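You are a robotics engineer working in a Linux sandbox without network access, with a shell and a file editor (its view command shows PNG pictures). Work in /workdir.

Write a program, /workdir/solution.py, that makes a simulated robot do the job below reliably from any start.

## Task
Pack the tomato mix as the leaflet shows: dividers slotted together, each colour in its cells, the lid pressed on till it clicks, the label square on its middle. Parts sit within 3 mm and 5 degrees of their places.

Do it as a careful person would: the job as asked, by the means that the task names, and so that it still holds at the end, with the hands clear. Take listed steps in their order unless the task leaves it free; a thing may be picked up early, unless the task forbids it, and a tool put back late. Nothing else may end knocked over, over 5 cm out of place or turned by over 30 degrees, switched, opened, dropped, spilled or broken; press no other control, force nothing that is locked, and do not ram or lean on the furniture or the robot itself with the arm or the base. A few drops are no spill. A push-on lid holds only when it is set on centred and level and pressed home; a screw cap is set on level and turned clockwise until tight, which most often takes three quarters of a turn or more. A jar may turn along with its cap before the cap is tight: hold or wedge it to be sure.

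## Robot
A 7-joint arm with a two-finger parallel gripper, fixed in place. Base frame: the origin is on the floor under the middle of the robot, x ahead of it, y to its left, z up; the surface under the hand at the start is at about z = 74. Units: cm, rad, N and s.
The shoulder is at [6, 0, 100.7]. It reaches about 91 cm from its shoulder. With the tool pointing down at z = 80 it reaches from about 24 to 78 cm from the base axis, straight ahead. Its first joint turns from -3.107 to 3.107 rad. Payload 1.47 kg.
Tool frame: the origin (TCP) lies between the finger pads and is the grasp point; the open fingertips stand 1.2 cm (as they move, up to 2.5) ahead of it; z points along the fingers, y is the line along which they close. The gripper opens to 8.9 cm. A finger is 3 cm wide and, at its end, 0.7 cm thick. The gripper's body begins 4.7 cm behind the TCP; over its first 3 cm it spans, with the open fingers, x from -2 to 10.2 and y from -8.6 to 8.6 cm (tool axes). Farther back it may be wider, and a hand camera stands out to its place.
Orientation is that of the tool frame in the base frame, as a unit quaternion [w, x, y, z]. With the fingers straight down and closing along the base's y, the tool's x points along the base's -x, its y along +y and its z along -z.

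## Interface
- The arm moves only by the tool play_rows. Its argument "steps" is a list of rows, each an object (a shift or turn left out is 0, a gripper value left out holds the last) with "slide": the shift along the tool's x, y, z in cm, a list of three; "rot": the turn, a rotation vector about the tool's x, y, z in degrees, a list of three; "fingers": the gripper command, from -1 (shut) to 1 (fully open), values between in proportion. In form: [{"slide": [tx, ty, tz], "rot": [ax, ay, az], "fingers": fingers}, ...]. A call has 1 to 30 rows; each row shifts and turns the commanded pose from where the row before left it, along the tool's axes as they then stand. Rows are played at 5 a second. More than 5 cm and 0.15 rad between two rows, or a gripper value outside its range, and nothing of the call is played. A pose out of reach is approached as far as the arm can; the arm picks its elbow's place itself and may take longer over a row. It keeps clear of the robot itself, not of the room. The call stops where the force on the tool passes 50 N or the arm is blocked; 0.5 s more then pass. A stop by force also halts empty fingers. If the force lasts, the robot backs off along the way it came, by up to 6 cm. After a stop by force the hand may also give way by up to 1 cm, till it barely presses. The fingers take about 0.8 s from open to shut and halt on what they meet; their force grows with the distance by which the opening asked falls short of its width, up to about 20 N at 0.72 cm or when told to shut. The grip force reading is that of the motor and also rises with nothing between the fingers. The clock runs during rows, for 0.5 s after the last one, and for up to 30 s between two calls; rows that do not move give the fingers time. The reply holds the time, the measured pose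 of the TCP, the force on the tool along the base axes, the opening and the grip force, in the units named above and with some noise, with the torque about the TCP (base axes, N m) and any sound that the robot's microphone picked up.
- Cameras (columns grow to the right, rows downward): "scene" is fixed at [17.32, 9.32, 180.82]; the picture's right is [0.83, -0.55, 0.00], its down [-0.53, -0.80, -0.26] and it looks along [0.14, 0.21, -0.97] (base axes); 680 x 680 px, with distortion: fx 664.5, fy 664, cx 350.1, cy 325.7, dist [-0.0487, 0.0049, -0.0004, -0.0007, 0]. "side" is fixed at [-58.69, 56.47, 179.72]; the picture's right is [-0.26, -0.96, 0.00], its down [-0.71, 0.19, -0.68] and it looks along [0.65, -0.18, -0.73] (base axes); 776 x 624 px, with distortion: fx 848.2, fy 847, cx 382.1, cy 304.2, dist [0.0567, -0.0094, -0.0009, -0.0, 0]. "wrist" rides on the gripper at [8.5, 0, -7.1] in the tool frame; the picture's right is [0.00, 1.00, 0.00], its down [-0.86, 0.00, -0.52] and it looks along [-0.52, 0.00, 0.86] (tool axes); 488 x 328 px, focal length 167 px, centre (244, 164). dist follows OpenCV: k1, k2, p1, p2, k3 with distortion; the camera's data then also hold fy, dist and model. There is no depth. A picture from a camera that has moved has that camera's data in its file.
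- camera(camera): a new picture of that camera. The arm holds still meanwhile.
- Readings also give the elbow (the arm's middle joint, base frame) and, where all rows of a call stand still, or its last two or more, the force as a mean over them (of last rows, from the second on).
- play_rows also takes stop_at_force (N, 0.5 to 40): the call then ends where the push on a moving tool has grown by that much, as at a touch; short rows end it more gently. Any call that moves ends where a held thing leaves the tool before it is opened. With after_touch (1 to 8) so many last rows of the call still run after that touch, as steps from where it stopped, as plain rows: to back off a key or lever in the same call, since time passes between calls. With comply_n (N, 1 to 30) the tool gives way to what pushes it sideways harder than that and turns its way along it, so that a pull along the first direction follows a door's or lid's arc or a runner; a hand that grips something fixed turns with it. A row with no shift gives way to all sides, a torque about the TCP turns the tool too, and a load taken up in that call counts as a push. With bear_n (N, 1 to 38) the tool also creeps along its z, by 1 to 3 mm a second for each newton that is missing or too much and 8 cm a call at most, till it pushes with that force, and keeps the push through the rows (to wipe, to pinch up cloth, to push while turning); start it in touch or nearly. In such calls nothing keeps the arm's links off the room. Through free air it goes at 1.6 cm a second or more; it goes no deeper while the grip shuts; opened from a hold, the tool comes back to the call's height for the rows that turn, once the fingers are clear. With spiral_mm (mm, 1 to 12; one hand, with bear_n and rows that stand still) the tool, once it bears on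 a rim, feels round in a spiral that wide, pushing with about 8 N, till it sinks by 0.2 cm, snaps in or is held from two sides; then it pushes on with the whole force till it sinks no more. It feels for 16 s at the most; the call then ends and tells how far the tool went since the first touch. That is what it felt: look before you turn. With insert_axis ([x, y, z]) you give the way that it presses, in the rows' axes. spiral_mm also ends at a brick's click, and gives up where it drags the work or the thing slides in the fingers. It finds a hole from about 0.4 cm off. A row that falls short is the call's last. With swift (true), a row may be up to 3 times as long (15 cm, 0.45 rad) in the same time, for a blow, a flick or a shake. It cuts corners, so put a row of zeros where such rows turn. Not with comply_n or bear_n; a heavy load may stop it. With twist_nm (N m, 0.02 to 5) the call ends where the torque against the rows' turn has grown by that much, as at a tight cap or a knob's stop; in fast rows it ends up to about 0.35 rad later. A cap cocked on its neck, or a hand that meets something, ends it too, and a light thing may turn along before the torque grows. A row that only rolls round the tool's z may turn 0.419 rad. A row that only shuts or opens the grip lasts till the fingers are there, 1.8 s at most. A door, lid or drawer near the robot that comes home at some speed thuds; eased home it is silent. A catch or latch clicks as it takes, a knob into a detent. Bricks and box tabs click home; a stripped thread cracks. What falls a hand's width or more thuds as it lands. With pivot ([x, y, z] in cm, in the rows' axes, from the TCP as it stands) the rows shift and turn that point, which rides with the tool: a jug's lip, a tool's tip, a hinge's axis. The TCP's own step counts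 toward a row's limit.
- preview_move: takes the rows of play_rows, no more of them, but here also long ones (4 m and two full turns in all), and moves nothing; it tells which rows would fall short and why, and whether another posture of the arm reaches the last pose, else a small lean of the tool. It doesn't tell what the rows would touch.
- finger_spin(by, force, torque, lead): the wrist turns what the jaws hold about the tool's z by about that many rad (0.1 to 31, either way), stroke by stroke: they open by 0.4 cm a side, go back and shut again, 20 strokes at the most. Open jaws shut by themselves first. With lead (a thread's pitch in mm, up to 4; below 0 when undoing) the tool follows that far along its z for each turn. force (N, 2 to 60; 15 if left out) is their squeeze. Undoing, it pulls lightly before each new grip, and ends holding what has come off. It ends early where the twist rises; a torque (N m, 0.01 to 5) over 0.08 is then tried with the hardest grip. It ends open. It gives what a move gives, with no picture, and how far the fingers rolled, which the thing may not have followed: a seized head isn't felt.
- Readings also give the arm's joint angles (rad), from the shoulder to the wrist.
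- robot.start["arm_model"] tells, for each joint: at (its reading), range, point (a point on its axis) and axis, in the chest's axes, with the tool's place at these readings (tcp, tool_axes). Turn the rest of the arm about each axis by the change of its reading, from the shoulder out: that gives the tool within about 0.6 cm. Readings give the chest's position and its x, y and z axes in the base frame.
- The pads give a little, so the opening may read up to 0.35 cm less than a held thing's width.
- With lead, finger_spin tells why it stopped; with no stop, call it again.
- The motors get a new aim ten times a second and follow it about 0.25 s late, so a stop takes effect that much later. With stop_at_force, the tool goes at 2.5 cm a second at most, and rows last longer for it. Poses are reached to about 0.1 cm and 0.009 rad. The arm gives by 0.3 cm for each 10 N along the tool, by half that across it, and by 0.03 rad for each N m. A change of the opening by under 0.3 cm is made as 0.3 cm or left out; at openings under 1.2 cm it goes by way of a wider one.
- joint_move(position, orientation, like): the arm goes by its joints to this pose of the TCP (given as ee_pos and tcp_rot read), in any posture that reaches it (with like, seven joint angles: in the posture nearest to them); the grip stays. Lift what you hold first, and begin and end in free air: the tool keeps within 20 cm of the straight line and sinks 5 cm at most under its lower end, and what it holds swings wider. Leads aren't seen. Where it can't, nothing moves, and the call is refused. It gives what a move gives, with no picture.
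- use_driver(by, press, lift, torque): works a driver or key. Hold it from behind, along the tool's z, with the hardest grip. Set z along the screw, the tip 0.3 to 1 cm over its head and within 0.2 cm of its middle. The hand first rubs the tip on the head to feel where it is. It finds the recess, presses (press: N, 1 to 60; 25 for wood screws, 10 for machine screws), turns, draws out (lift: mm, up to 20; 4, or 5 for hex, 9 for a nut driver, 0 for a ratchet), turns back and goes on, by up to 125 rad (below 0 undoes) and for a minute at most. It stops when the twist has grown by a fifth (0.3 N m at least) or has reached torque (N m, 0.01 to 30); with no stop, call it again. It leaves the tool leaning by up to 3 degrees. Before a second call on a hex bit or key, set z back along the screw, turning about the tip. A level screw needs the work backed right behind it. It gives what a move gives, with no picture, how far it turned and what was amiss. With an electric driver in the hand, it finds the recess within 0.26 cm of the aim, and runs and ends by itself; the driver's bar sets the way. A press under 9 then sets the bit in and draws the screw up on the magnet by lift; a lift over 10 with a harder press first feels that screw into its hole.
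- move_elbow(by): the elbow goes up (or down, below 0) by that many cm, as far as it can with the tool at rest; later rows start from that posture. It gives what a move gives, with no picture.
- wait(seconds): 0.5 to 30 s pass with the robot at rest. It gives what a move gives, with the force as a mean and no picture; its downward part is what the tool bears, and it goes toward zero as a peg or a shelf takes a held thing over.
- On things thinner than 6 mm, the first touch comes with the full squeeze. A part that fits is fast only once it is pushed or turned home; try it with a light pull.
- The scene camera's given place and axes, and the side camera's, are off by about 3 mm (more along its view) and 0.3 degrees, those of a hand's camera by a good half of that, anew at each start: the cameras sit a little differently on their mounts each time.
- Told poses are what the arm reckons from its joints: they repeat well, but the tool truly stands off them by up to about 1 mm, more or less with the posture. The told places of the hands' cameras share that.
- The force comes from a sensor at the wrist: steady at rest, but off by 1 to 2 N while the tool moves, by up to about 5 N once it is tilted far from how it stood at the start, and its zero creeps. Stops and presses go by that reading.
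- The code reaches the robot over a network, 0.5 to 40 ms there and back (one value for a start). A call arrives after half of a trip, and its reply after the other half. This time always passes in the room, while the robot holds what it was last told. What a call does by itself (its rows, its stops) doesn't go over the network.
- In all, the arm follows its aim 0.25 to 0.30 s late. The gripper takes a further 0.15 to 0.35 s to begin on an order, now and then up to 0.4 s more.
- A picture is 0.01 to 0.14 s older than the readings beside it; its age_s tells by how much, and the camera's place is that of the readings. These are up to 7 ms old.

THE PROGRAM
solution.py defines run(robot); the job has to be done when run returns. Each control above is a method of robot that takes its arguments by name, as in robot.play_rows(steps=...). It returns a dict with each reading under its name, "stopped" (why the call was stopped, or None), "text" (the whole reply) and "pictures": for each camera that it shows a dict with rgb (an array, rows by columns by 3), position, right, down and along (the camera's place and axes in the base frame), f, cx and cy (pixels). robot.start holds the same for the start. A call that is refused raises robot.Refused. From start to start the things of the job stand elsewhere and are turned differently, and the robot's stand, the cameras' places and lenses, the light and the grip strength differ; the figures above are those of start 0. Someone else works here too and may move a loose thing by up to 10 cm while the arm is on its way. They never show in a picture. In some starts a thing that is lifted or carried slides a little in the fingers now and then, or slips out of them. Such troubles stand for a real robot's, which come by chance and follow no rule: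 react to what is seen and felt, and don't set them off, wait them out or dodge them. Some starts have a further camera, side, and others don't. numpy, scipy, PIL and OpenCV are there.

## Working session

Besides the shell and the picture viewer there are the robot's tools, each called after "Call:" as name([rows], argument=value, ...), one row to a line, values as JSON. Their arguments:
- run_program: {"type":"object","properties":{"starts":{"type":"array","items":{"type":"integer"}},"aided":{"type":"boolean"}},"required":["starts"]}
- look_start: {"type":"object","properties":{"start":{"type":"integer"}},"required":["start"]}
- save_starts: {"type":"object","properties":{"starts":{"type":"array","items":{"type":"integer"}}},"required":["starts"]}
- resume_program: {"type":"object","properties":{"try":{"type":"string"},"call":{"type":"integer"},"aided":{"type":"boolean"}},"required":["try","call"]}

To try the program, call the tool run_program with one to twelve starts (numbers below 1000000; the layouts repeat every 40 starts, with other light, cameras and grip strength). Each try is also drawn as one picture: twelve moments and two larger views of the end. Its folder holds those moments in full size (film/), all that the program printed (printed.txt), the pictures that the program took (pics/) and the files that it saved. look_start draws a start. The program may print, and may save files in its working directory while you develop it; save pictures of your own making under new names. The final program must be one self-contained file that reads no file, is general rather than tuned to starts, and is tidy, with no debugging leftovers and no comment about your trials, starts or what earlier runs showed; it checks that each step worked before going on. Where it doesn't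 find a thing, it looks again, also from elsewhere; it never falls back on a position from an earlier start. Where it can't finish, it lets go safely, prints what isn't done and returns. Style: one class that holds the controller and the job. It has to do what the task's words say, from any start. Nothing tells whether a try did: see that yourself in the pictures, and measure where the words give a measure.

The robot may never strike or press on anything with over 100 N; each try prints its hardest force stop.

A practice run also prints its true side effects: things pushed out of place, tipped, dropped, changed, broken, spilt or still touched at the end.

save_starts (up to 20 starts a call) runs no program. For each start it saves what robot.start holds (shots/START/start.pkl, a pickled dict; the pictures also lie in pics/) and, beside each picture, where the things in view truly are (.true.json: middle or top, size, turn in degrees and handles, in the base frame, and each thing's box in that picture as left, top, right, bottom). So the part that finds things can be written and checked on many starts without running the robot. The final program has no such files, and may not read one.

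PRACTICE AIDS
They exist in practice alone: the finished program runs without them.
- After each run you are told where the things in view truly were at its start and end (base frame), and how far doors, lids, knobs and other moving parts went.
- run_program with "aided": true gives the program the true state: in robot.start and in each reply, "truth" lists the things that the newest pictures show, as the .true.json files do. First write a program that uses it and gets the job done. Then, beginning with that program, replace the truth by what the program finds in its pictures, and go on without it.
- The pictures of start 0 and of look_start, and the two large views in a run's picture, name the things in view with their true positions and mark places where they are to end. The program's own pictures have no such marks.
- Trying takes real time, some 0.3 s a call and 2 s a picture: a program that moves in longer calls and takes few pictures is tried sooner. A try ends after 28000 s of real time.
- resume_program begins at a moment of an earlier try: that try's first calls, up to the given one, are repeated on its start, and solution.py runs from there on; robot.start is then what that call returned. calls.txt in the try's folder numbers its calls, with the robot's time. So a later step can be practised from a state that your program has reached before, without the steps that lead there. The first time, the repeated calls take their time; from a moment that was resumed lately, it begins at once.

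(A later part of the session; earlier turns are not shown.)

```bash
cd /workdir && sed -n 420,720p src/d_job.py; cat src/e_run.py src/e_dev.py src/drop.py src/exp.py; cat mk.sh out.sh o2.sh
```

```text
        if cell_of(place) is None:
            heading = self.roomy_heading(place, [other for other in others if apart(other, place) > 2])
            self.pinch(*self.pointing_at(place - UP * 0.3, TIP, heading), 5.4, 3.03, (3.1, 3.9))
        else:
            row, column = cell_of(place)
            self.follow_punnet(self.look())
            place = self.on_punnet(PITCH * (column - 1.5), PITCH * (row - 0.5), IN_CELL)
            heading = self.easy(place, self.punnet[2] + QUARTER * (0 < column < 3))
            self.pinch(place + UP * (TIP + 0.5), hand(heading), 3.05, 2.6, (2.65, 3.5))
        self.hold(place, heading)
        self.rise(5.5, step=1.5)
        return True

    def tomato_is_in(self, colour, right, back):
        heading = self.punnet[2] + QUARTER
        self.travel(self.on_punnet(right, back - 5.5, CLEAR - 1), hand(heading), height=CLEAR - 3, width=OPEN)
        cell = self.on_punnet(right, back, IN_CELL)
        return any(seen == colour and apart(place, cell) < 1.2
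                   for place, seen in self.spot_tomatoes(self.look(), cell, 3, IN_CELL))

    def pack_tomato(self, row, column):
        """Lets a tomato down into its cell, with the fingertips just over the cell's walls."""
        colour, right, back = PLAN[row][column], PITCH * (column - 1.5), PITCH * (row - 0.5)
        if self.tries and self.tomato_is_in(colour, right, back):
            return
        if not (self.tries and self.retrieve_tomato(colour)):
            self.take_tomato(colour)
        heading = self.punnet[2] + QUARTER
        self.travel(*self.carrying(self.on_punnet(right, back, RIM + 3), heading), height=RIM + 5, step=3.0)
        pic = self.look()
        self.follow_punnet(pic)
        place, held_heading = self.held()
        exact = self.fit_tomato(pic, place, self.R.T[:2])
        if exact is not None:
            self.hold(place + self.R[:, 0] * ((exact - place) @ self.R[:, 0]), held_heading)
        p, R = self.carrying(self.on_punnet(right, back, RIM + 1.5), heading)
        self.go((p, R), step=1.0)
        wall = SEATED if 0 < column < len(PLAN[row]) - 1 else RIM
        tips = corners((-TIP_HALF, TIP_HALF), (-2.7, 2.7), (TIP,)) @ R.T
        self.lower(wall + 0.15 - tips[:, 2].min(), force=3.0, step=0.3)
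        self.release(4.0)
        self.rise(3.0, step=1.5)
        if not self.tomato_is_in(colour, right, back):
            raise RuntimeError('it is not seen in its cell')

    # ---------------------------------------------------------------- the lid

    def lid_grip(self, place, heading):
        """The most upright, central and square pinch of the lid's raised middle that is in reach."""
        inward = -np.sign(wrap(heading - self.azimuth(place)))
        options = product((0, 10, 20, 30, 38, 45, 50), (0, 2, 4), (0, 10, 20, 28, 35))
        for lean, offset, skew in sorted(options, key=lambda o: o[0] / 10 + 0.8 * o[1] + (o[2] / 10) ** 2):
            way, slope = heading + inward * np.radians(skew), np.sin(np.radians(lean))
            R = hand(way, unit(way) * np.radians(lean))
            tips = place - offset * unit(heading) + slope * unit(way) + UP * 1.1 * (1 + slope)
            p = tips - R[:, 2] * self.tip(BOSS)
            if self.reaches(p + UP * 3.5, R, 0.4):
                return p, R, 6.8 + 2.1 * min(1, skew / 25), lean <= 20 and not (offset or skew)
        raise RuntimeError('it is out of reach')

    def check_held_lid(self, pic, square):
        """Measures how the lid sits in the fingers. Held square, it can only slide along them."""
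        place, heading = self.held()
        found = self.fit_lid(pic, place, heading, min(1.0, self.opening / BOSS), 0.7)
        if found is not None and square:
            shift = (found[0] - place) @ unit(heading)
            self.hold(place + unit(heading) * shift * (abs(shift) > 0.3), heading)
        elif found is not None:
            self.hold(*found)

    def lift_lid(self, place, heading):
        """Picks the lid up and tells whether the grip is square enough to press it on with."""
        heading = self.easy(place, heading)
        p, R, width, square = self.lid_grip(place, heading)
        squeeze = 4.45 if width < 7 else 4.7
        self.pinch(p, R, width, squeeze, (squeeze + 0.03, 6.5))
        self.hold(place, heading)
        self.go(self.aim[0] + UP * 1.5, self.aim[0] + UP * 3 - unit(self.azimuth(place)), step=1.0)
        self.check_held_lid(self.look(), square)
        return square

    def rest_lid(self):
        """Lays the held lid across the punnet, from where it can be taken square."""
        heading = self.easy(self.on_punnet(0, 0, 0), self.punnet[2] + QUARTER)
        self.go(self.carrying(self.on_punnet(0, 0, RIM + 2), heading), step=3.0)
        self.lower(self.aim[0][2] - 3, force=2.5, step=0.3)
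        self.lid_rest = (self.on_punnet(0, 0, RIM), heading)
        self.release(OPEN)

    def take_lid(self):
        """Takes the lid. One that is only just in reach is rested across the punnet and taken anew."""
        def spot(pic, near, radius):
            self.hide_lookalikes(pic)
            return self.spot_lid(pic, near, radius, TABLE, np.radians(np.arange(0, 180, 4)))

        def viewpoint(place, heading):
            near = apart(place, self.shoulder) < 68
            return self.pointing_at(place, 18.0, self.easy(place, heading) if near else self.azimuth(place))

        if self.lid_rest is None:
            square = self.lift_lid(*self.find(spot, viewpoint, self.fit_lid, (LID[0] + 3, LID[1] + 3))[1:])
            place, heading = self.held()
            right, back = self.from_punnet(place)
            self.go(self.carrying(at_height(place, RIM + 2.2) - 2 * unit(self.azimuth(place)), heading),
                    self.carrying(self.on_punnet(0.8 * right, 0.35 * back, RIM + 2.2), heading), step=3.0)
            if square:
                return
            self.rest_lid()
        place, heading = self.lid_rest
        self.travel(at_height(place, RIM + 13), hand(heading), width=OPEN)
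        pic = self.look()
        found = self.fit_lid(pic, place, heading)
        if found is None:
            found = self.spot_lid(pic, place, 6, RIM, heading + np.radians(np.arange(-40, 41, 4)))
            found = found and self.fit_lid(pic, *found)
        if found is None:
            self.lid_rest = None
            raise RuntimeError('it is not seen on the punnet')
        self.lift_lid(*found)

    def close_punnet(self):
        """Lowers the lid where its wall goes down deepest over the rim, then presses till it clicks."""
        self.take_lid()
        heading = self.easy(self.on_punnet(0, 0, 0), self.punnet[2])
        self.go(self.carrying(self.on_punnet(0, 0, RIM + 2), heading), step=3.0)
        pic = self.look()
        self.follow_punnet(pic)
        self.check_held_lid(pic, True)
        heading += wrap(self.punnet[2] - heading, np.pi)

        def feel(right, back):
            self.go(at_height(self.aim[0], self.aim[0][2] + RIM + 0.5 - self.held()[0][2]),
                    self.carrying(self.on_punnet(right, back, RIM + 0.5), heading), step=1.0)
            if not self.lower(self.aim[0][2] - 2, force=3.0):
                self.release(6.8)
                raise RuntimeError('it is not in the fingers')
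            return self.held()[0][2]

        self.sounds, heights = '', {}
        for offset in ((0, 0), (0.25, 0), (-0.25, 0), (0, 0.2), (0, -0.2), (0.5, 0), (-0.5, 0)):
            heights[offset] = feel(*offset)
            if heights[offset] < RIM - 0.3:
                break
        else:
            feel(*min(heights, key=heights.get))
        self.go(self.aim[0] - UP * 2, step=0.1, touch=22)
        if 'snap' not in self.sounds:
            self.rise(2.5, step=1.0)
            self.rest_lid()
            raise RuntimeError('it does not click')
        self.release(6.8)
        self.rise(6.0)

    # ---------------------------------------------------------------- the label

    def label_grip(self, hinge, heading):
        """A sideways pinch of the label's free end: the pose, a pose before it and its posture."""
        best = (np.inf,)
        for skew, pitch in np.radians([(0, 20), (0, 10), (0, 30), (10, 15), (20, 10), (30, 10)]):
            R = sideways(heading + skew * np.sign(wrap(self.azimuth(hinge) - heading)), pitch)
            p = hinge - R[:, 2] * (TIP + 0.25 + TIP_HALF * np.sin(skew))
            before = p - 5 * unit(heading) + 8 * UP
            toward = self.azimuth(p - R[:, 2] * 27)
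            for elbow, forearm in product((0, 0.4, 0.8, 1.2, -0.4), (0, 1.2, -1.2)):
                seed = [toward - elbow / 2, 0.4, elbow, 1.7, forearm, 0.6, -QUARTER - forearm]
                q = self.inverse(p + 0.7 * unit(toward), R, seed)
                posture = None if q is None else self.inverse(before, R, q)
                if posture is None:
                    continue
                joints = self.forward(posture)[2]
                links = np.r_[np.linspace(joints[1], joints[3], 6), np.linspace(joints[3], joints[5], 6)]
                cost = (max(abs(elbow), 3 * elbow - 1.6) + 2 * np.abs(posture - q).max()
                        + max(0, 15 - min(apart(point, MAST) for point in links))
                        + 2 * max(0, TABLE + 8.5 - self.forward(q)[2][5, 2])
                        + 3 * max(0, 0.35 - abs(q[5])) + 2 * max(0, np.abs(q[[4, 6]]).max() - 2.3))
                if cost < best[0]:
                    best = (cost, p, R, before, posture)
            if best[0] < 3:
                break
        if len(best) == 1:
            raise RuntimeError('it is out of reach')
        return best[1:]

    def take_label(self):
        """Pinches the label's free end and peels it off. Notes the hinge at which its held part
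        bends and that part's axes, both in the tool's frame."""
        def spot(pic, near, radius):
            return self.spot_label(pic, near, radius, DISPENSED, self.punnet[2] + np.radians(np.arange(-70, 71, 7)))

        def viewpoint(place, _):
            return self.pointing_at(place, 9.0, self.azimuth(place))

        _, place, heading = self.find(spot, viewpoint, self.fit_label, (7, 5))
        way = unit(heading + QUARTER)
        hinge = place - HINGE * way + UP * 0.05
        p, R, before, posture = self.label_grip(hinge, heading + QUARTER)
        self.go(self.aim[0] + 6 * (UP - unit(self.azimuth(place))), width=2.8)
        self.swing(before, R, posture)
        found = spot(self.look(), place, 12)
        if found is None or apart(found[0], place) > 1.0:
            raise RuntimeError('it is no longer where it was')
        self.go((p - R[:, 2] * 2.5, R), step=2.0)
        self.go((p, R), step=0.6)
        self.jaws(0.0)
        dipped = turn(unit(heading) * np.arcsin(R[2, 2])) @ turn(UP * heading)
        self.label = R.T @ (hinge - p), R.T @ dipped
        for degrees in (1.5, 3.0, 5.0):
            roll = turn(way * np.radians(degrees))
            self.go((hinge + UP * 0.04 * degrees + roll @ (p - hinge), roll @ R), step=0.3)
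        self.go((p + 2 * UP - 0.5 * way, R), step=0.5)
        self.go(before + 4 * UP, step=2.0)
        if spot(self.look(), place, 2) is not None:
            self.label = None
            raise RuntimeError('it stayed on the dispenser')

    def lay_label(self, hinge, axes):
        """Lays the label's free part on the lid, rolls the held part down and slips the fingers off it."""
        def pose(back, height, pitch, width=0.0):
            R = turn(UP * self.punnet[2]) @ turn([-np.radians(pitch), 0, 0]) @ axes.T
            return self.on_punnet(right, back - HINGE, CLOSED + height) - R @ hinge + R[:, 1] * width / 2, R

        right = 0.0
        self.swing(*pose(0, 11, 90))
        self.go(pose(1.6, 3, 65))
        self.go(pose(0.65, 1.8, 65), pose(0.1, 0.8, 70), step=0.6)
        pic = self.look()
        off, (rim, share) = self.fit_bent_label(pic), self.fit_punnet([pic], self.punnet)
        if off is not None and share > 0.3:
            right = 0.8 * (self.from_punnet(at_height(rim, 0))[0] - off[0])
        self.go(pose(0.1, 0.8, 70), step=0.3)
        self.go(pose(0, 0.2, 90), pose(0, 0.2, 100), step=0.6)
        self.go(pose(0, 0.0, 100), step=0.1)
        self.label = None
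        for width in (0.6, 1.2, 1.8):
            self.go(pose(0, 0.1, 100, width), width=width)
        self.go(pose(0, -0.25, 100, 1.8), step=0.15)
        self.go(pose(0, 0.2, 100, 1.8), pose(-1.6, 0.2, 100, 1.8), step=0.3)
        self.rise(3.0, step=1.0)

    def label_on_lid(self):
        """The label's place and heading on the lid, or None."""
        self.travel(self.on_punnet(0, -3, CLOSED + 9), hand(self.punnet[2] + QUARTER), width=OPEN)
        pic = self.look()
        found = self.spot_label(pic, self.on_punnet(0, 0, CLOSED), 4, CLOSED,
                                self.punnet[2] + np.radians(np.arange(-28, 29, 7)))
        return found and self.fit_label(pic, *found)

    def stick_label(self):
        """Measures the shut punnet from both ends, lays the label on and presses it down."""
        if self.label is None and not (self.tries and self.label_on_lid()):
            pics = []
            for twist in (0, np.pi):
                self.travel(self.on_punnet(0, 0, CLOSED + 10), hand(self.punnet[2] + twist), width=OPEN)
                pics.append(self.look())
            self.follow_punnet(*pics)
            self.take_label()
        if self.label is not None:
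            self.lay_label(*self.label)
        self.jaws(0.0)
        for back in (1.4, 0.0, -1.4):
            self.go((self.on_punnet(0, back, CLOSED + TIP + 0.8), hand(self.punnet[2])), step=2.0)
            self.lower(CLOSED + TIP - 0.8, force=5.0)
            self.rise(0.8)
        found = self.label_on_lid()
        if found is None:
            raise RuntimeError('it is not seen on the lid')
        if apart(found[0], self.punnet) > 0.4 or abs(found[1] - self.punnet[2]) > np.radians(5):
            raise RuntimeError('it is not square on the middle of the lid')

    # ---------------------------------------------------------------- the job

    def attempt(self, name, step):
        """Runs a step till it works, with a fresh look at the table after each mishap."""
        self.trail = []
        for self.tries in range(7):
            try:
                if self.punnet is None:
                    self.find_punnet()
                step()
                return True
            except (RuntimeError, self.robot.Refused) as mishap:
                print(f'{name}: {mishap}')
            self.overview = None
            try:
                self.let_go()
            except (RuntimeError, self.robot.Refused) as mishap:
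                print(f'letting go: {mishap}')
        return False

    def run(self):
        steps = [('long divider', partial(self.set_divider, LONG, 0.0))]
        steps += [(f'short divider {k + 1}', partial(self.set_divider, SHORT, PITCH * (k - 1))) for k in range(3)]
        steps += [(f'{colour} tomato in row {row + 1}', partial(self.pack_tomato, row, column))
                  for row, colours in enumerate(PLAN) for column, colour in enumerate(colours)]
        steps += [('lid', self.close_punnet), ('label', self.stick_label)]
        for k, (name, step) in enumerate(steps):
            if not self.attempt(name, step):
                print('Not done:', ', '.join(name for name, _ in steps[k:]))
                return
        print('The tomato mix is packed.')


def run(robot):
    Packer(robot).run()


import pickle, sys, traceback
class Dev(Packer):
    def __init__(self, robot):
        self.log = []; self.T = {}; self.seen = []; self.t = 0; self.stepname = ''
        if robot.start['t'] > 5:
            run, call = RESUME; L = pickle.load(open(f'/workdir/runs/{run}/log.pkl', 'rb')); here = robot.start
            super().__init__(SimpleNamespace(start=pickle.load(open(f'/workdir/shots/{run.split("start")[1]}/start.pkl', 'rb')))); self.robot = robot
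            self.read(here); self.aim = (self.p, self.R); self.calls = call
            for l in L[:2]: self.prepare(l['pic'], l['cam'], l['opening'])
            l = [l for l in L if l['call'] <= call + 1][-1]; self.punnet, self.mount_error, self.grip = l['punnet'], l['mount_error'], l['grip']; self.taken_at = l.get('taken_at'); self.lid_rest = l.get('lid_rest'); self.trail = l.get('trail', []); self.slot = l.get('slot'); self.seated = l.get('seated', []); self.leaflet = self.spot_leaflet(self.prepare(L[1]['pic'], 'scene', 0))
            for k in L:
                if k['call'] <= call + 1:
                    for t in k['truth']: self.T[t['name']] = t
            self.log = L[:2]
        else: super().__init__(robot); self.calls = 0
    def read(self, reply):
        self.force = reply.get('ft_force'); self.t = reply['t']; self.squeeze = reply['gripper_force']; self.calls = getattr(self, 'calls', -1) + 1
        if reply.get('heard'): print('   heard', reply['heard'], 'call', self.calls)
        return super().read(reply)
    def look(self, camera='wrist'):
        was = self.aim
        self.read(self.robot.wait(seconds=0.5)); self.aim = (self.p, self.R)
        r = self.robot.camera(camera=camera); self.calls += 1; tag = sys._getframe(1).f_code.co_name
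        self.seen = r.get('truth', [])
        self.log.append(dict(tag=tag, step=self.stepname, cam=camera, pic=r['pictures'][camera], truth=self.seen, p=self.p, R=self.R, aim=was, opening=self.opening, call=self.calls,
                             lid_rest=self.lid_rest, trail=list(self.trail), slot=self.slot, seated=list(self.seated), punnet=self.punnet, mount_error=self.mount_error, grip=self.grip, taken_at=self.taken_at))
        for t in self.seen: self.T[t['name']] = t
        return self.prepare(r['pictures'][camera], camera, self.opening)
    def tr(self, name, near=None):
        c = [t for t in self.seen if name in t['name'] and 'rack' not in t['name'] and 'disp' not in t['name']] or [t for n, t in self.T.items() if name == n]
        return min(c, key=lambda t: 0 if near is None else np.linalg.norm(np.array(t['centre']) - near)) if c else None
    def rel(self, name, right, back):
        t, p = self.tr(name, self.on_punnet(right, back, 77)), self.tr('cell punnet')
        if not t or not p: return '?'
        d = (np.array(t['centre']) - p['centre']) @ turn(UP * self.punnet[2])
        return '(%.2f %.2f z%.1f y%d t%d)' % (d[0] - right, d[1] - back, t['centre'][2], round(np.degrees(wrap(np.radians(t['yaw'] - p['yaw']), QUARTER))), t['tilt'])
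    def lower(self, z, force=4.0, step=0.2):
        hit = super().lower(z, force, step); tag = sys._getframe(1).f_code.co_name
        if hit and tag in ('set_divider', 'insert_divider', 'feel'): print(' T%.2f' % (self.held()[0][2] if self.grip else self.p[2] - TIP), end='')
        elif hit and tag != 'stick_label': print('  ', tag, 'touch', round(self.p[2] - z, 2), end='')
        return hit
    def check_held_divider(self, pic, length):
        a = self.held(); super().check_held_divider(pic, length); self.show('divider', a, 1.5)
    def check_held_lid(self, pic, square):
        a = self.held(); super().check_held_lid(pic, square); self.show('lid', a, -1.05)
    def show(self, name, a, dz):
        b = self.held(); t = self.tr(name, b[0])
        if t: print('   held corr %.2f err' % ((b[0] - a[0]) @ unit(a[1])), ((b[0] - UP * dz - t['centre']) @ turn(UP * b[1])).round(2), 'tilt', t['tilt'], end='')
    def set_divider(self, length, right):
        super().set_divider(length, right); print('  =>', self.rel('long divider' if length == LONG else 'short divider', right, 0))
    def pinch(self, p, R, width, closings, holds):
        super().pinch(p, R, width, closings, holds)
        if closings: print(' %.0fN' % self.squeeze + (' o%.2f' % self.opening) * (closings > 4), end='')
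    def pack_tomato(self, row, column):
        super().pack_tomato(row, column); print('', self.rel('cocktail tomato', PITCH * (column - 1.5), PITCH * (row - .5)), end='\n' * (column + row == 4))
    def lid_grip(self, place, heading):
        r = super().lid_grip(place, heading); print('   lid r %.0f lean %.0f w %.1f' % (apart(place, self.shoulder), np.degrees(np.linalg.norm(unhand(r[1])[1])), r[2]), r[3], end=''); return r
    def label_grip(self, hinge, heading):
        r = super().label_grip(hinge, heading); t = self.tr('tomato label')
        print('\n   label skew %.0f pitch %.0f' % (np.degrees(wrap(heading_of(r[1][:, 2]) - heading)), np.degrees(np.arcsin(-r[1][2, 2]))), r[3].round(1), t and ((hinge + HINGE * unit(heading) - t['centre']) @ turn(UP * (heading - QUARTER))).round(2), end=''); return r
    def fit_bent_label(self, pic):
        x = super().fit_bent_label(pic); y = self.fit_punnet([pic], self.punnet)[0]; t = self.tr('tomato label'); p = self.tr('cell punnet')
        print(' bent', x if x is None else x.round(2), 'true', t and self.from_punnet(np.array(t['centre'])).round(2), 'punnet', self.from_punnet(at_height(y, 0)).round(2), 'true', self.from_punnet(np.array(p['centre'])).round(2), end=''); return x
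    def label_on_lid(self):
        f = super().label_on_lid(); print(' seen', f and self.from_punnet(f[0]).round(2), end=''); self.pl(); return f
    def pl(self):
        print('  => label', self.rel('tomato label', 0, 0), 'lid', self.rel('domed lid', 0, 0))
    def attempt(self, name, step):
        self.stepname = name; self.marks = getattr(self, 'marks', []) + [(name, self.calls)]
        return super().attempt(name, step)
    def let_go(self):
        print('   MISHAP at call', self.calls, 'log', len(self.log), self.p.round(1), self.q.round(1)); super().let_go()


def run(robot):
    j = Dev(robot)
    try: experiment(j) if robot.start['t'] > 5 or RESUME is None else j.run()
    except Exception: print(traceback.format_exc())
    print('t', j.t, 'calls', j.calls, [c for _, c in getattr(j, 'marks', [])])
    pickle.dump(j.log, open('log.pkl', 'wb'))
    print(' ' * 2000)
def drop_in_carry(j, goal, f, height=CLEAR, step=3.0):
    way = [at_height(j.aim[0], height)] if j.aim[0][2] < height - .1 else []
    poses = [j.aim]
    for g in way + [(at_height(goal[0], max(height, goal[0][2])), goal[1]), goal]:
        poses += j.line(poses[-1], g if isinstance(g, tuple) else (g, poses[-1][1]), step)
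    rows = [{'slide': (Ra.T @ (pb - pa)).tolist(), 'rot': np.degrees(turn_of(Ra.T @ Rb)).tolist()} for (pa, Ra), (pb, Rb) in zip(poses, poses[1:])]
    k = max(1, int(round(f * len(rows))))
    rows = rows[:k + 1]; rows[k - 1]['fingers'] = j.fingers(j.opening + 1.2)
    j.read(j.robot.play_rows(steps=rows)); j.aim = (j.p, j.R); j.grip = None; j.trail.append(j.p)
    raise RuntimeError('DROP %.2f at %s' % (f, j.from_punnet(j.p).round(0)))
def spy_search(j):
    sea = j.search
    def search(spot, elsewhere):
        f = sea(spot, elsewhere); c = [t for l in j.log[-4:] for t in l['truth'] if t['name'] in ('long divider', 'short divider', 'cocktail tomato', 'domed lid')]
        t = f and min(c, key=lambda t: np.linalg.norm(t['centre'] - f[0]))
        print('  found', len(j.log) - 4, f and (np.r_[j.from_punnet(f[0]), f[0][2]].round(1), 'err', (f[0] - t['centre']).round(1), t['tilt'])); return f
    j.search = search
def drop_tomatoes(j, seed, lo=.15, hi=.85, first=0):
    import random; rnd = random.Random(seed); done = set(); take = j.take_tomato; spy_search(j)
    for row in range(2):
        for column in range(4):
            def take_and_drop(colour):
                take(colour)
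                if (row, column) not in done:
                    done.add((row, column))
                    drop_in_carry(j, j.carrying(j.on_punnet(PITCH * (column - 1.5), PITCH * (row - .5), RIM + 3), j.punnet[2] + QUARTER), rnd.uniform(lo, hi), RIM + 5)
            j.take_tomato = take_and_drop
            if not j.attempt('x tomato in row %d' % (row + 1), partial(j.pack_tomato, row, column)): return
def drop_on_punnet(j, seed, spots):
    done = set(); take = j.take_tomato; spy_search(j); spots = iter(spots)
    for row in range(2):
        for column in range(4):
            def take_and_drop(colour):
                take(colour)
                if (row, column) not in done:
                    done.add((row, column)); s = next(spots)
                    if s: j.travel(*j.carrying(j.on_punnet(*s, RIM + 3), j.punnet[2] + QUARTER), height=RIM + 5); j.release(5); raise RuntimeError('DROP at %s' % (s,))
            j.take_tomato = take_and_drop
            if not j.attempt('x tomato in row %d' % (row + 1), partial(j.pack_tomato, row, column)): return
RESUME = ('050_start32', 130)
def experiment(j):
    j.grip = None
    place = j.on_punnet(-1.5 * PITCH, .5 * PITCH, IN_CELL)
    for twist, w in ((0, 2.9), (0, 2.7), (0, 2.5), (QUARTER, 2.9), (QUARTER, 2.7), (QUARTER, 2.5), (QUARTER / 2, 2.7), (QUARTER / 2, 2.4)):
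        h = j.easy(place, j.punnet[2] + twist)
        j.travel(place + UP * (TIP + 4), hand(h), height=RIM + 5, width=w); j.jaws(w); o = j.opening
        j.go(place + UP * (TIP + 2.2)); j.go(place + UP * TIP, step=.2, touch=3.0); z = j.p[2] - TIP; f = np.array(j.force) @ turn(UP * h)
        o1 = j.opening; j.jaws(w - .45); o2, g = j.opening, j.squeeze
        try: j.rise(2.0, step=.5)
        except RuntimeError as e: print(e)
        j.look(); t = j.tr('cocktail tomato', place)
        print('twist %.0f w %.1f o %.2f tips %.2f f' % (np.degrees(twist), w, o, z), f.round(1), 'o %.2f -> %.2f %.0fN' % (o1, o2, g), 'tomato', j.from_punnet(np.array(t['centre'])).round(1), t['centre'][2], t['tilt'])
        if t['centre'][2] > 77.5: j.rise(-1.6, step=.5)
        j.jaws(w + .2); j.rise(3)
cd /workdir; cat src/a_head.py src/b_motion.py src/c_eyes.py src/d_job.py src/e_${1:-dev}.py > solution.py; [ "${1:-dev}" = dev ] && cat src/drop.py src/exp.py >> solution.py; python3 -m py_compile solution.py; wc -l solution.py
for d in $(ls -d /workdir/runs/${1:-$(ls /workdir/runs | tail -1 | cut -c1-3)}*); do echo "## $(basename $d)"; grep -v '^ *$' $d/printed.txt | python3 -c "
import sys,re
s=sys.stdin.read()
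s=re.sub(r' z76.6 y[-0-9]* t[0-9]*| z76.5 y0 t0| tilt 0|   heard snap call \d+','',s)
def small(m): return '' if max(abs(float(x)) for x in m.group(1).split())<0.21 else m.group(0)
s=re.sub(r' +held corr [-.\d]+ err \[([-. \d]+)\]',small,s)
s=re.sub(r'(?:  =>)? \(([-.\d]+ [-.\d]+)\)',small,s)
s=re.sub(r' T(77\.9\d|78\.0\d|78\.9\d|79\.0\d)','.',s); s=re.sub(r' ([4-9]|1[01])N','+',s)
s=re.sub(r'(?<=[.+])\n',' ',s); s=re.sub(r' +',' ',s); s=re.sub(r'\nt ([\d.]+) calls (\d+).*',r' t\1',s); s=re.sub(r'Not done: ([^,]*),.*',r'NOT DONE \1',s)
print(s.replace('The tomato mix is packed.','OK').strip()[:1500])"; done
for d in $(ls -d /workdir/runs/${1:-$(ls /workdir/runs | tail -1 | cut -c1-3)}*); do echo "## $(basename $d)"; grep -v '^ *$' $d/printed.txt | sed -E 's/array\(//g; s/\]\)/]/g; s/np.float64//g; s/ +/ /g; s/MISHAP at call ([0-9]+) log ([0-9]+).*/@\1/; s/held corr [-.0-9]+ err/held/; s/, / /g' | tr -d "'" | tr '\n' ' ' | sed -E 's/(div[0-9]|[a-z]+ tomato in row [12]|lid): DROP/\n&/g' | cut -c1-${2:-900}; echo; done
```

```bash
cd /workdir && cat src/c_eyes.py
```

```text
    # ---------------------------------------------------------------- pictures

    def prepare(self, shot, camera, width):
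        """A picture in units of the table's brightness, with its corrected camera."""
        origin = np.array(shot['position'], float)
        axes = np.array([shot['right'], shot['down'], shot['along']], float)
        pic = SimpleNamespace(
            rgb=shot['rgb'].astype(np.float32), origin=origin, axes=axes,
            focal=np.array([shot['f'], shot.get('fy', shot['f'])]),
            middle=np.array([shot['cx'], shot['cy']]), dist=shot.get('dist'),
            free=np.ones(shot['rgb'].shape[:2], np.uint8))
        if camera == 'wrist':
            pic.R = axes.T @ self.mount_axes
            pic.p = origin - pic.R @ self.mount
            pic.origin = origin + pic.R @ self.mount_error[:3]
            pic.axes = axes @ pic.R @ turn(-self.mount_error[3:]) @ pic.R.T
            self.mask_fingers(pic, width)
        if camera not in self.gains:
            self.gains[camera] = self.table_colour(pic)
        pic.rgb /= self.gains[camera]
        return pic

    def blank(self, pic, vertices):
        """Takes a convex body out of the picture's plain view."""
        cv2.fillConvexPoly(pic.free, cv2.convexHull(np.int32(np.round(self.project(pic, vertices)))), 0)

    def mask_fingers(self, pic, width):
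        tip, half = self.tip(width), width / 2
        parts = [corners((-1.3, 1.3), (half - 0.1, half + 0.8), (tip - 2.2, tip + 0.1)),
                 corners((-1.5, 1.5), (half - 0.1, half + 1.4), (tip - 4.6, tip - 1.9)),
                 np.r_[corners((-1.9, 1.9), (half - 0.1, half + 1.9), (tip - 3.9,)),
                       corners((-1.9, 1.9), (0.4, half + 5.5), (-5.5,))]]
        for part, side in product(parts, (1, -1)):
            self.blank(pic, pic.p + (part * [1, side, 1]) @ pic.R.T)
        pic.free[int(self.project(pic, pic.p + pic.R @ [3.0, 0, -4.7])[0, 1]):] = 0

    def table_colour(self, pic):
        """The bare table, which is a slightly bluish grey, sets the white balance."""
        rgb, seen = self.ortho(pic, at_height(self.centre, TABLE), 0.0, (30, 30), 0.5)
        pixels = rgb[seen]
        level = pixels.mean(1)
        low, high = np.percentile(level, (15, 45))
        return np.float32(np.median(pixels[(level >= low) & (level <= high)], 0) / [0.95, 1.0, 1.04])

    @staticmethod
    def project(pic, points):
        local = (np.reshape(points, (-1, 3)) - pic.origin) @ pic.axes.T
        xy = local[:, :2] / np.maximum(local[:, 2:], 0.1)
        if pic.dist is not None:
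            k1, k2, p1, p2, k3 = pic.dist
            x, y = np.clip(xy, -1.5, 1.5).T
            rr = x * x + y * y
            radial = 1 + rr * (k1 + rr * (k2 + rr * k3))
            xy = np.column_stack([x * radial + 2 * p1 * x * y + p2 * (rr + 2 * x * x),
                                  y * radial + 2 * p2 * x * y + p1 * (rr + 2 * y * y)])
        return xy * pic.focal + pic.middle

    @staticmethod
    def sample(pic, uv):
        """Colours at a grid of pixel places, and which of them are in plain view."""
        uv = np.float32(uv)
        return (cv2.remap(pic.rgb, uv, None, cv2.INTER_LINEAR, borderMode=cv2.BORDER_REPLICATE),
                cv2.remap(pic.free, uv, None, cv2.INTER_NEAREST) > 0)

    def ortho(self, pic, centre, heading, half, res):
        """The level plane round centre as seen from above; its columns run along heading."""
        u, v = (np.arange(-round(h / res), round(h / res) + 1) * res for h in half)
        points = centre + u[None, :, None] * unit(heading) + v[:, None, None] * unit(heading + QUARTER)
        return self.sample(pic, self.project(pic, points).reshape(len(v), len(u), 2))

    def sweep(self, pic, centre, radius, margin, res, headings, features, score):
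        """The best (score, place, heading) of a pattern within radius of centre."""
        layers = np.float32(features(*self.ortho(pic, centre, 0.0, (radius + margin,) * 2, res)))
        n = len(layers) // 2
        rows, cols = np.mgrid[-n:n + 1, -n:n + 1]
        outside = np.hypot(rows, cols) * res > radius
        best = (-np.inf, centre, 0.0)
        for heading in headings:
            matrix = cv2.getRotationMatrix2D((n, n), np.degrees(heading), 1)
            turned = cv2.warpAffine(layers, matrix, (2 * n + 1,) * 2)

            def box(layer, du, dv, u=0.0, v=0.0):
                size = tuple(2 * int(d / res / 2) + 1 for d in (du, dv))
                return np.roll(cv2.blur(layer, size), (-round(v / res), -round(u / res)), (0, 1))

            scores = score(turned, box)
            scores[outside] = -np.inf
            i, j = np.unravel_index(np.argmax(scores), scores.shape)
            if scores[i, j] > best[0]:
                shift = (j - n) * unit(heading) + (i - n) * unit(heading + QUARTER)
                best = (scores[i, j], centre + shift * res, heading)
        return best

    def fit_outline(self, pics, shape, x, spread, channel, contrast, use=None):
        """Fits the outline of the convex body shape(x, pic) to the edges at which channel rises
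        toward its inside. Returns x and the share of the outline that was found."""
        start = x = np.array(x, float)
        spread = np.array(spread, float)
        share = 0.0
        for reach in (6, 3, 2):
            marks = [self.edge_marks(pic, shape(x, pic), channel, reach, use) for pic in pics]
            weight = np.concatenate([np.clip(m.strength / contrast, 0, 1) ** 2 for m in marks])
            if len(weight) < 8:
                return x, 0.0

            def misses(x):
                return np.concatenate([
                    np.sum((self.project(pic, m.mix @ shape(x, pic)) - m.found) * m.normal, 1)
                    for pic, m in zip(pics, marks)])

            for scale in (reach / 2, reach / 3, reach / 4, reach / 4):
                miss = misses(x)
                slope = np.column_stack([(misses(x + d) - miss) / 0.01 for d in np.diag(spread * 0.01)])
                w = weight / (1 + (miss / scale) ** 2) ** 2
                step = np.linalg.solve(slope.T @ (slope * w[:, None]) + np.eye(len(x)),
                                       slope.T @ (w * miss) + (x - start) / spread)
                x = x - step * spread
            share = np.mean((np.abs(misses(x)) < 1.0) & (weight > 0.25))
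        return x, share

    def edge_marks(self, pic, vertices, channel, reach, use):
        """Points along a convex body's outline, each with the nearest edge across it."""
        uv = self.project(pic, vertices)
        hull = cv2.convexHull(np.float32(uv), returnPoints=False).ravel()
        mix, normal = [np.zeros((0, len(uv)))], [np.zeros((0, 2))]
        for a, b in zip(hull, np.roll(hull, -1)):
            along = uv[b] - uv[a]
            length = np.linalg.norm(along)
            if length < 1 or (use is not None and not (use[a] and use[b])):
                continue
            count = int(np.clip(length / 3, 1, 80))
            t = (np.arange(count) + 0.5) / count
            mix.append(np.outer(1 - t, np.eye(len(uv))[a]) + np.outer(t, np.eye(len(uv))[b]))
            across = np.array([-along[1], along[0]]) / length
            normal.append(np.tile(across * np.sign(across @ (uv.mean(0) - uv[a])), (count, 1)))
        mix, normal = np.concatenate(mix), np.concatenate(normal)
        if not len(mix):
            return SimpleNamespace(mix=mix, normal=normal, found=normal, strength=np.zeros(0))
        steps = np.arange(-reach - 1.5, reach + 1.6, 0.5)
        points = self.project(pic, mix @ vertices)
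        grid = points[:, None] + normal[:, None] * steps[:, None]
        views = [self.sample(pic, grid + k * normal[:, None, ::-1] * [1, -1]) for k in (-1, 0, 1)]
        profile = channel(np.mean([rgb for rgb, _ in views], 0))
        rise, steps = profile[:, 4:] - profile[:, :-4], steps[2:-2]
        k = 1 + np.argmax((rise * np.exp(-0.5 * (steps / reach) ** 2))[:, 1:-1], 1)
        before, peak, after = (rise[np.arange(len(k)), k + d] for d in (-1, 0, 1))
        fine = np.clip((after - before) / np.maximum(2 * (2 * peak - before - after), 1e-6), -1, 1)
        found = points + normal * (steps[k] + 0.5 * fine)[:, None]
        seen = views[1][1].all(1)
        return SimpleNamespace(mix=mix[seen], normal=normal[seen], found=found[seen], strength=peak[seen])

    # ---------------------------------------------------------------- finding the parts

    @staticmethod
    def blue(rgb):
        return rgb[..., 2] - rgb[..., 0]

    @staticmethod
    def tint(rgb):
        """Red against blue whatever the shade: above 0 for card, below 0 for the punnet."""
        return (rgb[..., 0] - rgb[..., 2]) / (rgb[..., 0] + rgb[..., 2] + 0.1)

    @staticmethod
    def placed(vertices, x, z):
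        return vertices @ turn(UP * x[2]).T + [x[0], x[1], z]

    def spot_punnet(self, pic, near, radius):
        def features(rgb, seen):
            return np.dstack([(self.tint(rgb) < -0.2) & seen, (rgb.min(2) > 1.3) & seen])

        def score(layers, box):
            blue, white = cv2.split(layers)
            ring = (box(white, 24, 14) * 336 - box(white, 20, 10) * 200) / 136
            return 2 * box(blue, 20, 10) - box(blue, 24, 14) * 1.68 + 0.5 * box(blue, 18, 8) + 0.5 * ring

        value, place, heading = self.sweep(pic, at_height(near, RIM - 1.5), radius, 13, 0.4,
                                           np.radians(np.arange(0, 180, 5)), features, score)
        return (at_height(place, RIM), heading) if value > 0.8 else None

    def fit_punnet(self, pics, guess, calibrate=False):
        """The rim's (x, y, heading); with calibrate also the wrist camera's error on its mount."""
        body = corners((-PUNNET[0] / 2, PUNNET[0] / 2), (-PUNNET[1] / 2, PUNNET[1] / 2), (0, -PUNNET[2]))

        def shape(x, pic):
            vertices = self.placed(body, x, RIM)
            if calibrate:
                local = (vertices - pic.origin) @ pic.R - x[3:6]
                vertices = pic.origin + local @ turn(x[6:]) @ pic.R.T
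            return vertices

        extra = ([0.17] * 3 + [0.003] * 3) * calibrate
        return self.fit_outline(pics, shape, [*guess] + [0] * len(extra), [1, 1, 0.1] + extra,
                                self.blue, 0.3, body[:, 2] == 0)

    def spot_leaflet(self, pic):
        """The middle and heading of the leaflet's white foot, from which it leans back."""
        width = LEAFLET[0]

        def score(white, box):
            beside = sum(box(white, 2, 3, u=k * (width / 2 + 2), v=1.5) for k in (-1, 1))
            return box(white, width, 3, v=1.5) - box(white, width, 2, v=-1.5) - 0.2 * beside

        value, foot, heading = self.sweep(
            pic, self.on_punnet(0, 23, TABLE), 15, 25, 0.5, self.punnet[2] + np.radians(np.arange(-30, 31, 2)),
            lambda rgb, seen: (rgb.min(2) > 1.5) & seen, score)
        return (foot, heading) if value > 0.3 else None

    def spot_divider(self, pic, near, radius, length, z, headings=None):
        """Place and heading of the bright top edge of a divider of that length at height z."""
        def features(rgb, seen):
            card = (rgb[..., 1] > 0.55 * rgb[..., 0]) & (self.tint(rgb) < 0.45)
            return np.clip(-self.blue(rgb), 0, 0.6) * np.where(card, 1, 0.3) * seen

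        def score(warm, box):
            thirds = [box(warm, length / 3, 0.3, u=k * length / 3) for k in (-1, 0, 1)]
            flanks = np.maximum(box(warm, length, 0.5, v=1.6), box(warm, length, 0.5, v=-1.6))
            beside = (box(warm, length, 0.2, v=0.6) + box(warm, length, 0.2, v=-0.6)) / 2
            beyond = sum(box(warm, 2, 0.3, u=k * (length / 2 + 1.2)) for k in (-1, 1))
            return (np.mean(thirds, 0) + np.min(thirds, 0)) / 2 - 0.6 * (flanks + beyond) - 0.3 * beside

        if headings is None:
            headings = np.radians(np.arange(0, 180, 2.5 if length == LONG else 4))
        value, place, heading = self.sweep(pic, at_height(near, z), radius, length / 2 + 2.5,
                                           0.15 if radius < 15 else 0.2, headings, features, score)
        return (place, heading) if value > 0.12 else None

    def fit_divider(self, pic, place, heading, length):
        """The exact middle and heading of a divider's top edge, seen from straight above it."""
        res = 0.04
        for half in (0.6, 0.35):
            rgb, seen = self.ortho(pic, place, heading, (length / 2 + 1.2, half), res)
            warm = np.clip(-self.blue(rgb), 0, None)
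            v, u = ((np.arange(n) - n // 2) * res for n in warm.shape)
            ridge = np.clip(warm - 0.5 * warm.max(0), 0, None) + 1e-6
            good = (np.abs(u) < length / 2 - 0.6) & seen[np.abs(v) < 0.2].all(0) & (warm.max(0) > 0.25)
            if good.sum() * res < 0.7 * length:
                return None
            slope, offset = np.polyfit(u[good], (v @ ridge / ridge.sum(0))[good], 1)
            place, heading = place + offset * unit(heading + QUARTER), heading + slope
        way = unit(heading) * np.sign(unit(heading) @ pic.R[:, 0])
        end = self.card_end(pic, place, way, length / 2, 1.2)
        return None if end is None else (place + way * (end - length / 2), heading)

    def card_end(self, pic, start, way, expected, reach):
        """How far from start along way the line of a divider ends in the picture."""
        s = expected + np.arange(-reach - 0.5, reach + 0.5, 0.02)
        side = np.cross(way, UP)
        points = start + s[None, :, None] * way + np.linspace(-0.25, 0.25, 11)[:, None, None] * side
        rgb, seen = self.sample(pic, self.project(pic, points).reshape(11, -1, 2))
        tint = np.clip(self.tint(cv2.blur(rgb, (1, 3))).max(0), 0, 0.25)
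        drop = np.convolve(tint, np.r_[-np.ones(12), np.ones(12)] / 12, 'same')
        drop[:25] = drop[-25:] = 0
        k = int(np.argmax(drop))
        if drop[k] < 0.08 or not seen[5, k - 10:k + 10].all():
            return None
        near = np.clip(drop[k - 12:k + 13] - 0.6 * drop[k], 0, None)
        return float(s[k - 12:k + 13] @ near / near.sum()) - 0.04

    def card_cover(self, pics, middles, axes, length):
        """For dividers with these middles and axes (along, across, up): how well each covers what shows
        as card, with none round it, and how large it looks. Its pictures need their card layer."""
        half = np.array([length, 0, DIVIDER_HEIGHT]) / 2
        inner = corners(np.linspace(-0.98, 0.98, 12), (0,), (-0.85, -0.3, 0.3, 0.85)) * half
        outer = np.r_[corners(np.linspace(-1, 1, 6), (0,), (-1.3, 1.3)) * half,
                      corners((-half[0] - 0.4, half[0] + 0.4), (0,), (-1, 0, 1))]
        points = middles[:, None] + np.r_[inner, outer] @ axes.transpose(0, 2, 1)
        cover, size = 0.0, 0.0
        for pic in pics:
            uv = np.float32(self.project(pic, points).reshape(len(middles), -1, 2))
            card = cv2.remap(pic.card, uv, None, cv2.INTER_LINEAR)
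            sight = middles - pic.origin
            area = np.abs(np.sum(sight * axes[..., 1], 1)) / np.linalg.norm(sight, axis=1) ** 3
            cover += area * (card[:, :len(inner)].mean(1) - 0.7 * np.maximum(card[:, len(inner):], 0).mean(1))
            size += area
        return cover, size

    def mark_card(self, pics):
        """Adds a layer to the pictures: 1 for card, below 0 for anything else, 0 out of plain view."""
        for pic in pics:
            tint = self.tint(cv2.GaussianBlur(pic.rgb, (0, 0), 0.6))
            pic.card = np.float32(np.clip(np.minimum(tint - 0.1, 0.55 - tint) / 0.05, -0.7, 1) * pic.free)

    def fit_card(self, pics, near, length):
        """The middle and axes of a divider that lies anyhow near a point: a random search that narrows."""
        random = np.random.default_rng(0)
        middles = at_height(near, TABLE) + random.uniform((-14, -14, 0), (14, 14, 7), (200, 1000, 3))
        layers = [cv2.remap(pic.card, np.float32(self.project(pic, middles).reshape(200, -1, 2)), None,
                            cv2.INTER_NEAREST) for pic in pics]
        middles = np.resize(middles.reshape(-1, 3)[np.argsort(-np.sum(layers, 0).ravel())[:600]], (12000, 3))
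        turns = Rotation.from_euler('xyz', random.uniform(-1, 1, (12000, 3)) * [QUARTER, 0.6, QUARTER])
        for scale in np.geomspace(1, 0.03, 24):
            axes = turns.as_matrix()
            cover, size = self.card_cover(pics, middles, axes, length)
            lowest = middles[:, 2] - np.abs(axes[:, 2]) @ [length / 2, 0.1, DIVIDER_HEIGHT / 2]
            best = np.argsort(size * np.maximum(TABLE - 0.1 - lowest, 0) - cover)[:60]
            found = middles[best[0]], axes[best[0]], cover[best[0]] / size[best[0]]
            parents = np.resize(best, 1200)
            change = scale * random.normal(size=(1200, 6)) * random.uniform(size=(1200, 1))
            change[:60] = 0
            middles = middles[parents] + turns[parents].apply(change[:, :3] * [2, 0.7, 0.7])
            turns = turns[parents] * Rotation.from_rotvec(change[:, 3:] * [0.5, 2 / length, 2 / length])
        return found[:2] if found[2] > 0.4 else None

    def top_edge_up(self, pics, middle, axes, length):
        """Turns a divider's axes so that the last points to its top edge, which its slots tell:
        the long one is slotted from the top, the short ones from the bottom."""
        slots = (-PITCH, 0, PITCH) if length == LONG else (0,)
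        gaps = np.zeros(2)
        for pic, slot in product(pics, slots):
            points = middle + corners(slot + np.linspace(-0.8, 0.8, 33), (0,), (-1, -0.6, 0.6, 1)) @ axes.T
            rgb, seen = self.sample(pic, self.project(pic, points).reshape(33, 4, 2))
            tint = self.tint(rgb).reshape(33, 2, 2).mean(2)
            if seen.all():
                gaps += np.clip(np.minimum(tint[:6].mean(0), tint[-6:].mean(0)) - tint[6:-6].min(0), 0, None)
        return axes if (gaps[1] > gaps[0]) == (length == LONG) else axes * [1, -1, -1]

    @staticmethod
    def colour_of(rgb):
        hue = (rgb[..., 1] - rgb[..., 2]) / np.maximum(rgb[..., 0] - rgb[..., 2], 0.05)
        return np.array(['red', 'orange', 'yellow', 'green'])[np.digitize(hue, (0.16, 0.58, 1.12))]

    @staticmethod
    def vivid(rgb):
        top = rgb[..., :2].max(-1)
        return top - rgb[..., 2] > np.maximum(0.45 * top, 0.4)

    def locate_tomatoes(self, pics, near, colour):
        """The middles of the tomatoes of one colour, each at the height at which the pictures agree on it."""
        res, heights = 0.15, np.arange(TABLE + 1.5, RIM + 2.6, 0.15)
        disc = np.float32(np.hypot(*np.mgrid[-14:15, -14:15]) * res < 2.1)
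        votes = []
        for z in heights:
            views = [self.ortho(pic, at_height(near, z), 0.0, (15, 15), res) for pic in pics]
            agreed = np.all([self.vivid(rgb) & (self.colour_of(rgb) == colour) | ~seen for rgb, seen in views], 0)
            agreed &= np.sum([seen for _, seen in views], 0) >= 2
            votes.append(cv2.filter2D(np.float32(agreed), -1, disc * res ** 2))
        votes = np.array(votes)
        z, y, x = np.meshgrid(heights, *[np.arange(-100, 101) * res] * 2, indexing='ij')
        found = []
        while votes.max() > 5.0:
            k = np.unravel_index(np.argmax(votes), votes.shape)
            close = np.hypot(x - x[k], y - y[k]) < 2.8
            peak = close & (votes > 0.93 * votes[k])
            found.append(at_height(near, 0) + [x[peak].mean(), y[peak].mean(), z[peak].mean()])
            votes[close] = 0
        return found

    def spot_tomatoes(self, pic, near, radius, z):
        """(place, colour) of each round, vivid thing of a tomato's size."""
        res = 0.15
        rgb, seen = self.ortho(pic, at_height(near, z), 0.0, (radius + 3,) * 2, res)
        vivid = np.uint8(self.vivid(rgb) & seen)
        outlines = cv2.findContours(vivid, cv2.RETR_EXTERNAL, cv2.CHAIN_APPROX_SIMPLE)[0]
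        depth = cv2.distanceTransform(cv2.drawContours(vivid.copy(), outlines, -1, 1, -1), cv2.DIST_L2, 5) * res
        rows, cols = (np.mgrid[:len(rgb), :len(rgb)] - len(rgb) // 2) * res
        found = []
        while depth.max() > 1.2:
            k = np.unravel_index(np.argmax(cv2.blur(depth, (5, 5))), depth.shape)
            distance = np.hypot(rows - rows[k], cols - cols[k])
            core = (depth > depth[k] - 0.5) & (distance < 2)
            if depth[k] < 2.1 and vivid[(distance > 2.5) & (distance < 3)].mean() < 0.4:
                place = at_height(near, z) + [cols[core].mean(), rows[core].mean(), 0]
                found.append((place, self.colour_of(np.median(rgb[(distance < 1.1) & (vivid > 0)], 0))))
            depth[distance < max(2.4, depth[k] + 1)] = 0
        return found

    def fit_tomato(self, pic, place, axes=None):
        """A tomato's exact middle: in a level plane, or along the given pair of directions."""
        axes = np.eye(3)[:2] if axes is None else np.array(axes)
        angles = np.arange(36) * np.pi / 18

        def shape(x, pic):
            middle = place + x[:2] @ axes
            sight = middle - pic.origin
            a = np.cross(sight, pic.axes[0])
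            b = np.cross(sight, a)
            ring = np.outer(np.cos(angles), a / np.linalg.norm(a)) + np.outer(np.sin(angles), b / np.linalg.norm(b))
            return middle + ring * x[2] / np.sqrt(1 - x[2] ** 2 / (sight @ sight))

        def vivid(rgb):
            top = rgb[..., :2].max(-1)
            return (top - rgb[..., 2]) / (top + 0.6)

        x, share = self.fit_outline([pic], shape, [0, 0, TOMATO], [1, 1, 0.1], vivid, 0.12)
        return place + x[:2] @ axes if share > 0.5 else None

    def spot_lid(self, pic, near, radius, z, headings):
        """The clear lid shows as a rectangle a little brighter than the table round it."""
        def features(rgb, seen):
            level = np.log(np.clip(cv2.GaussianBlur(rgb.mean(2), (0, 0), 0.7), 0.3, 1.9))
            plain = seen & (np.abs(self.tint(cv2.blur(rgb, (3, 3)))) < 0.11)
            return np.dstack([level, plain, plain & (np.abs(level) < 0.35)])

        def score(layers, box):
            level, plain, table = cv2.split(layers)
            sides = []
            for axis, sign in product((0, 1), (1, -1)):
                def moved(layer, cm):
                    return np.roll(layer, -sign * round(cm / res), 1 - axis)
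                step = np.clip(moved(level, -0.45) - moved(level, 0.45), -0.1, 0.15) / 0.15
                step *= moved(table, 0.9) * moved(plain, -0.6)
                size = (0.3, LID[1]) if axis == 0 else (LID[0], 0.3)
                sides.append(moved(box(step, *size), LID[axis] / 2))
            inside = box(np.float32(level > 0.55), 13, 5)
            return (np.mean(sides, 0) + np.sort(sides, 0)[:2].mean(0)) / 2 - 0.5 * inside

        res = 0.25
        value, place, heading = self.sweep(pic, at_height(near, z + 0.4), radius, 13, res, headings, features, score)
        return (at_height(place, z), heading) if value > 0.45 else None

    def fit_lid(self, pic, place, heading, squeeze=1.0, least=0.6):
        """The exact middle of the lid's lower edge, which is level, and its heading.
        In the jaws the thin lid narrows to the share squeeze of its width."""
        body = corners((-LID[0] / 2, LID[0] / 2), squeeze * np.array([-LID[1], LID[1]]) / 2, (0, SKIRT))
        x, share = self.fit_outline(
            [pic], lambda x, _: self.placed(body, x, place[2]), [*place[:2], heading], [1, 1, 0.1],
            lambda rgb: np.log(np.clip(rgb.mean(-1), 0.3, 1.45)), 0.1)
        return (at_height(x, place[2]), x[2]) if share > least else None

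    @staticmethod
    def label_print(res):
        """The label's dotted blue band and the white next to it, with the band's middle at v = 0."""
        v, u = np.mgrid[-round(1.0 / res):round(1.0 / res) + 1, -round(2.9 / res):round(2.9 / res) + 1] * res
        rgb = np.zeros(u.shape + (3,), np.float32) + np.float32([0.7, 1.1, 1.7])
        rgb[v > 0.82] = 2.6
        dots = (2.5, 0.6, 0.6), (2.8, 2.3, 0.6), (2.8, 1.4, 0.6), (1.6, 2.2, 0.7)
        for k, colour in enumerate(dots):
            rgb[np.hypot(u - 1.32 * (k - 1.5), v) < 0.55] = colour
        return cv2.GaussianBlur(rgb, (0, 0), max(0.08 / res, 0.6))

    def spot_label(self, pic, near, radius, z, headings):
        """The label's middle and the heading of its long side, by the row of coloured dots."""
        res = 0.2
        pattern = self.label_print(res)

        def score(rgb, _):
            rows, cols = (n // 2 for n in pattern.shape[:2])
            return np.pad(cv2.matchTemplate(rgb, pattern, cv2.TM_CCOEFF_NORMED), ((rows,), (cols,)))

        value, dots, heading = self.sweep(pic, at_height(near, z), radius + 1.2, 3.5, res, headings,
                                          lambda rgb, seen: rgb * seen[..., None], score)
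        return (dots + DOTS * unit(heading + QUARTER), heading) if value > 0.6 else None

    def fit_bent_label(self, pic):
        """How far to the right of and behind its place the label's far strip lies on the lid, or None."""
        strip = corners((-LABEL / 2, LABEL / 2), (HINGE, 3 * HINGE), (0.03,))
        x, share = self.fit_outline([pic], lambda x, _: self.placed(strip + [*x, 0], self.punnet, CLOSED),
                                    [0, 0], [0.5, 0.3], lambda rgb: rgb.min(-1), 0.3, [1, 1, 0, 1])
        return x if share > 0.6 else None

    def fit_label(self, pic, place, heading):
        """The label's exact middle and heading: where its print matches the picture best."""
        res = 0.05
        pattern = self.label_print(res)
        half = [(n // 2) * res for n in pattern.shape[1::-1]]

        def misfit(x):
            angle = heading + x[2] / 3
            rgb, seen = self.ortho(pic, place + [x[0], x[1], 0] - DOTS * unit(angle + QUARTER), angle, half, res)
            if seen.mean() < 0.3:
                return 1.0
            a, b = (c[seen] - c[seen].mean(0) for c in (rgb, pattern))
            return -np.sum(a * b) / np.sqrt(np.sum(a * a) * np.sum(b * b) + 1e-9)

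        simplex = np.r_[np.zeros((1, 3)), 0.12 * np.eye(3)]
        best = minimize(misfit, np.zeros(3), method='Nelder-Mead',
                        options={'initial_simplex': simplex, 'xatol': 0.004, 'fatol': 1e-4})
        return (place + [best.x[0], best.x[1], 0], heading + best.x[2] / 3) if best.fun < -0.75 else None
```

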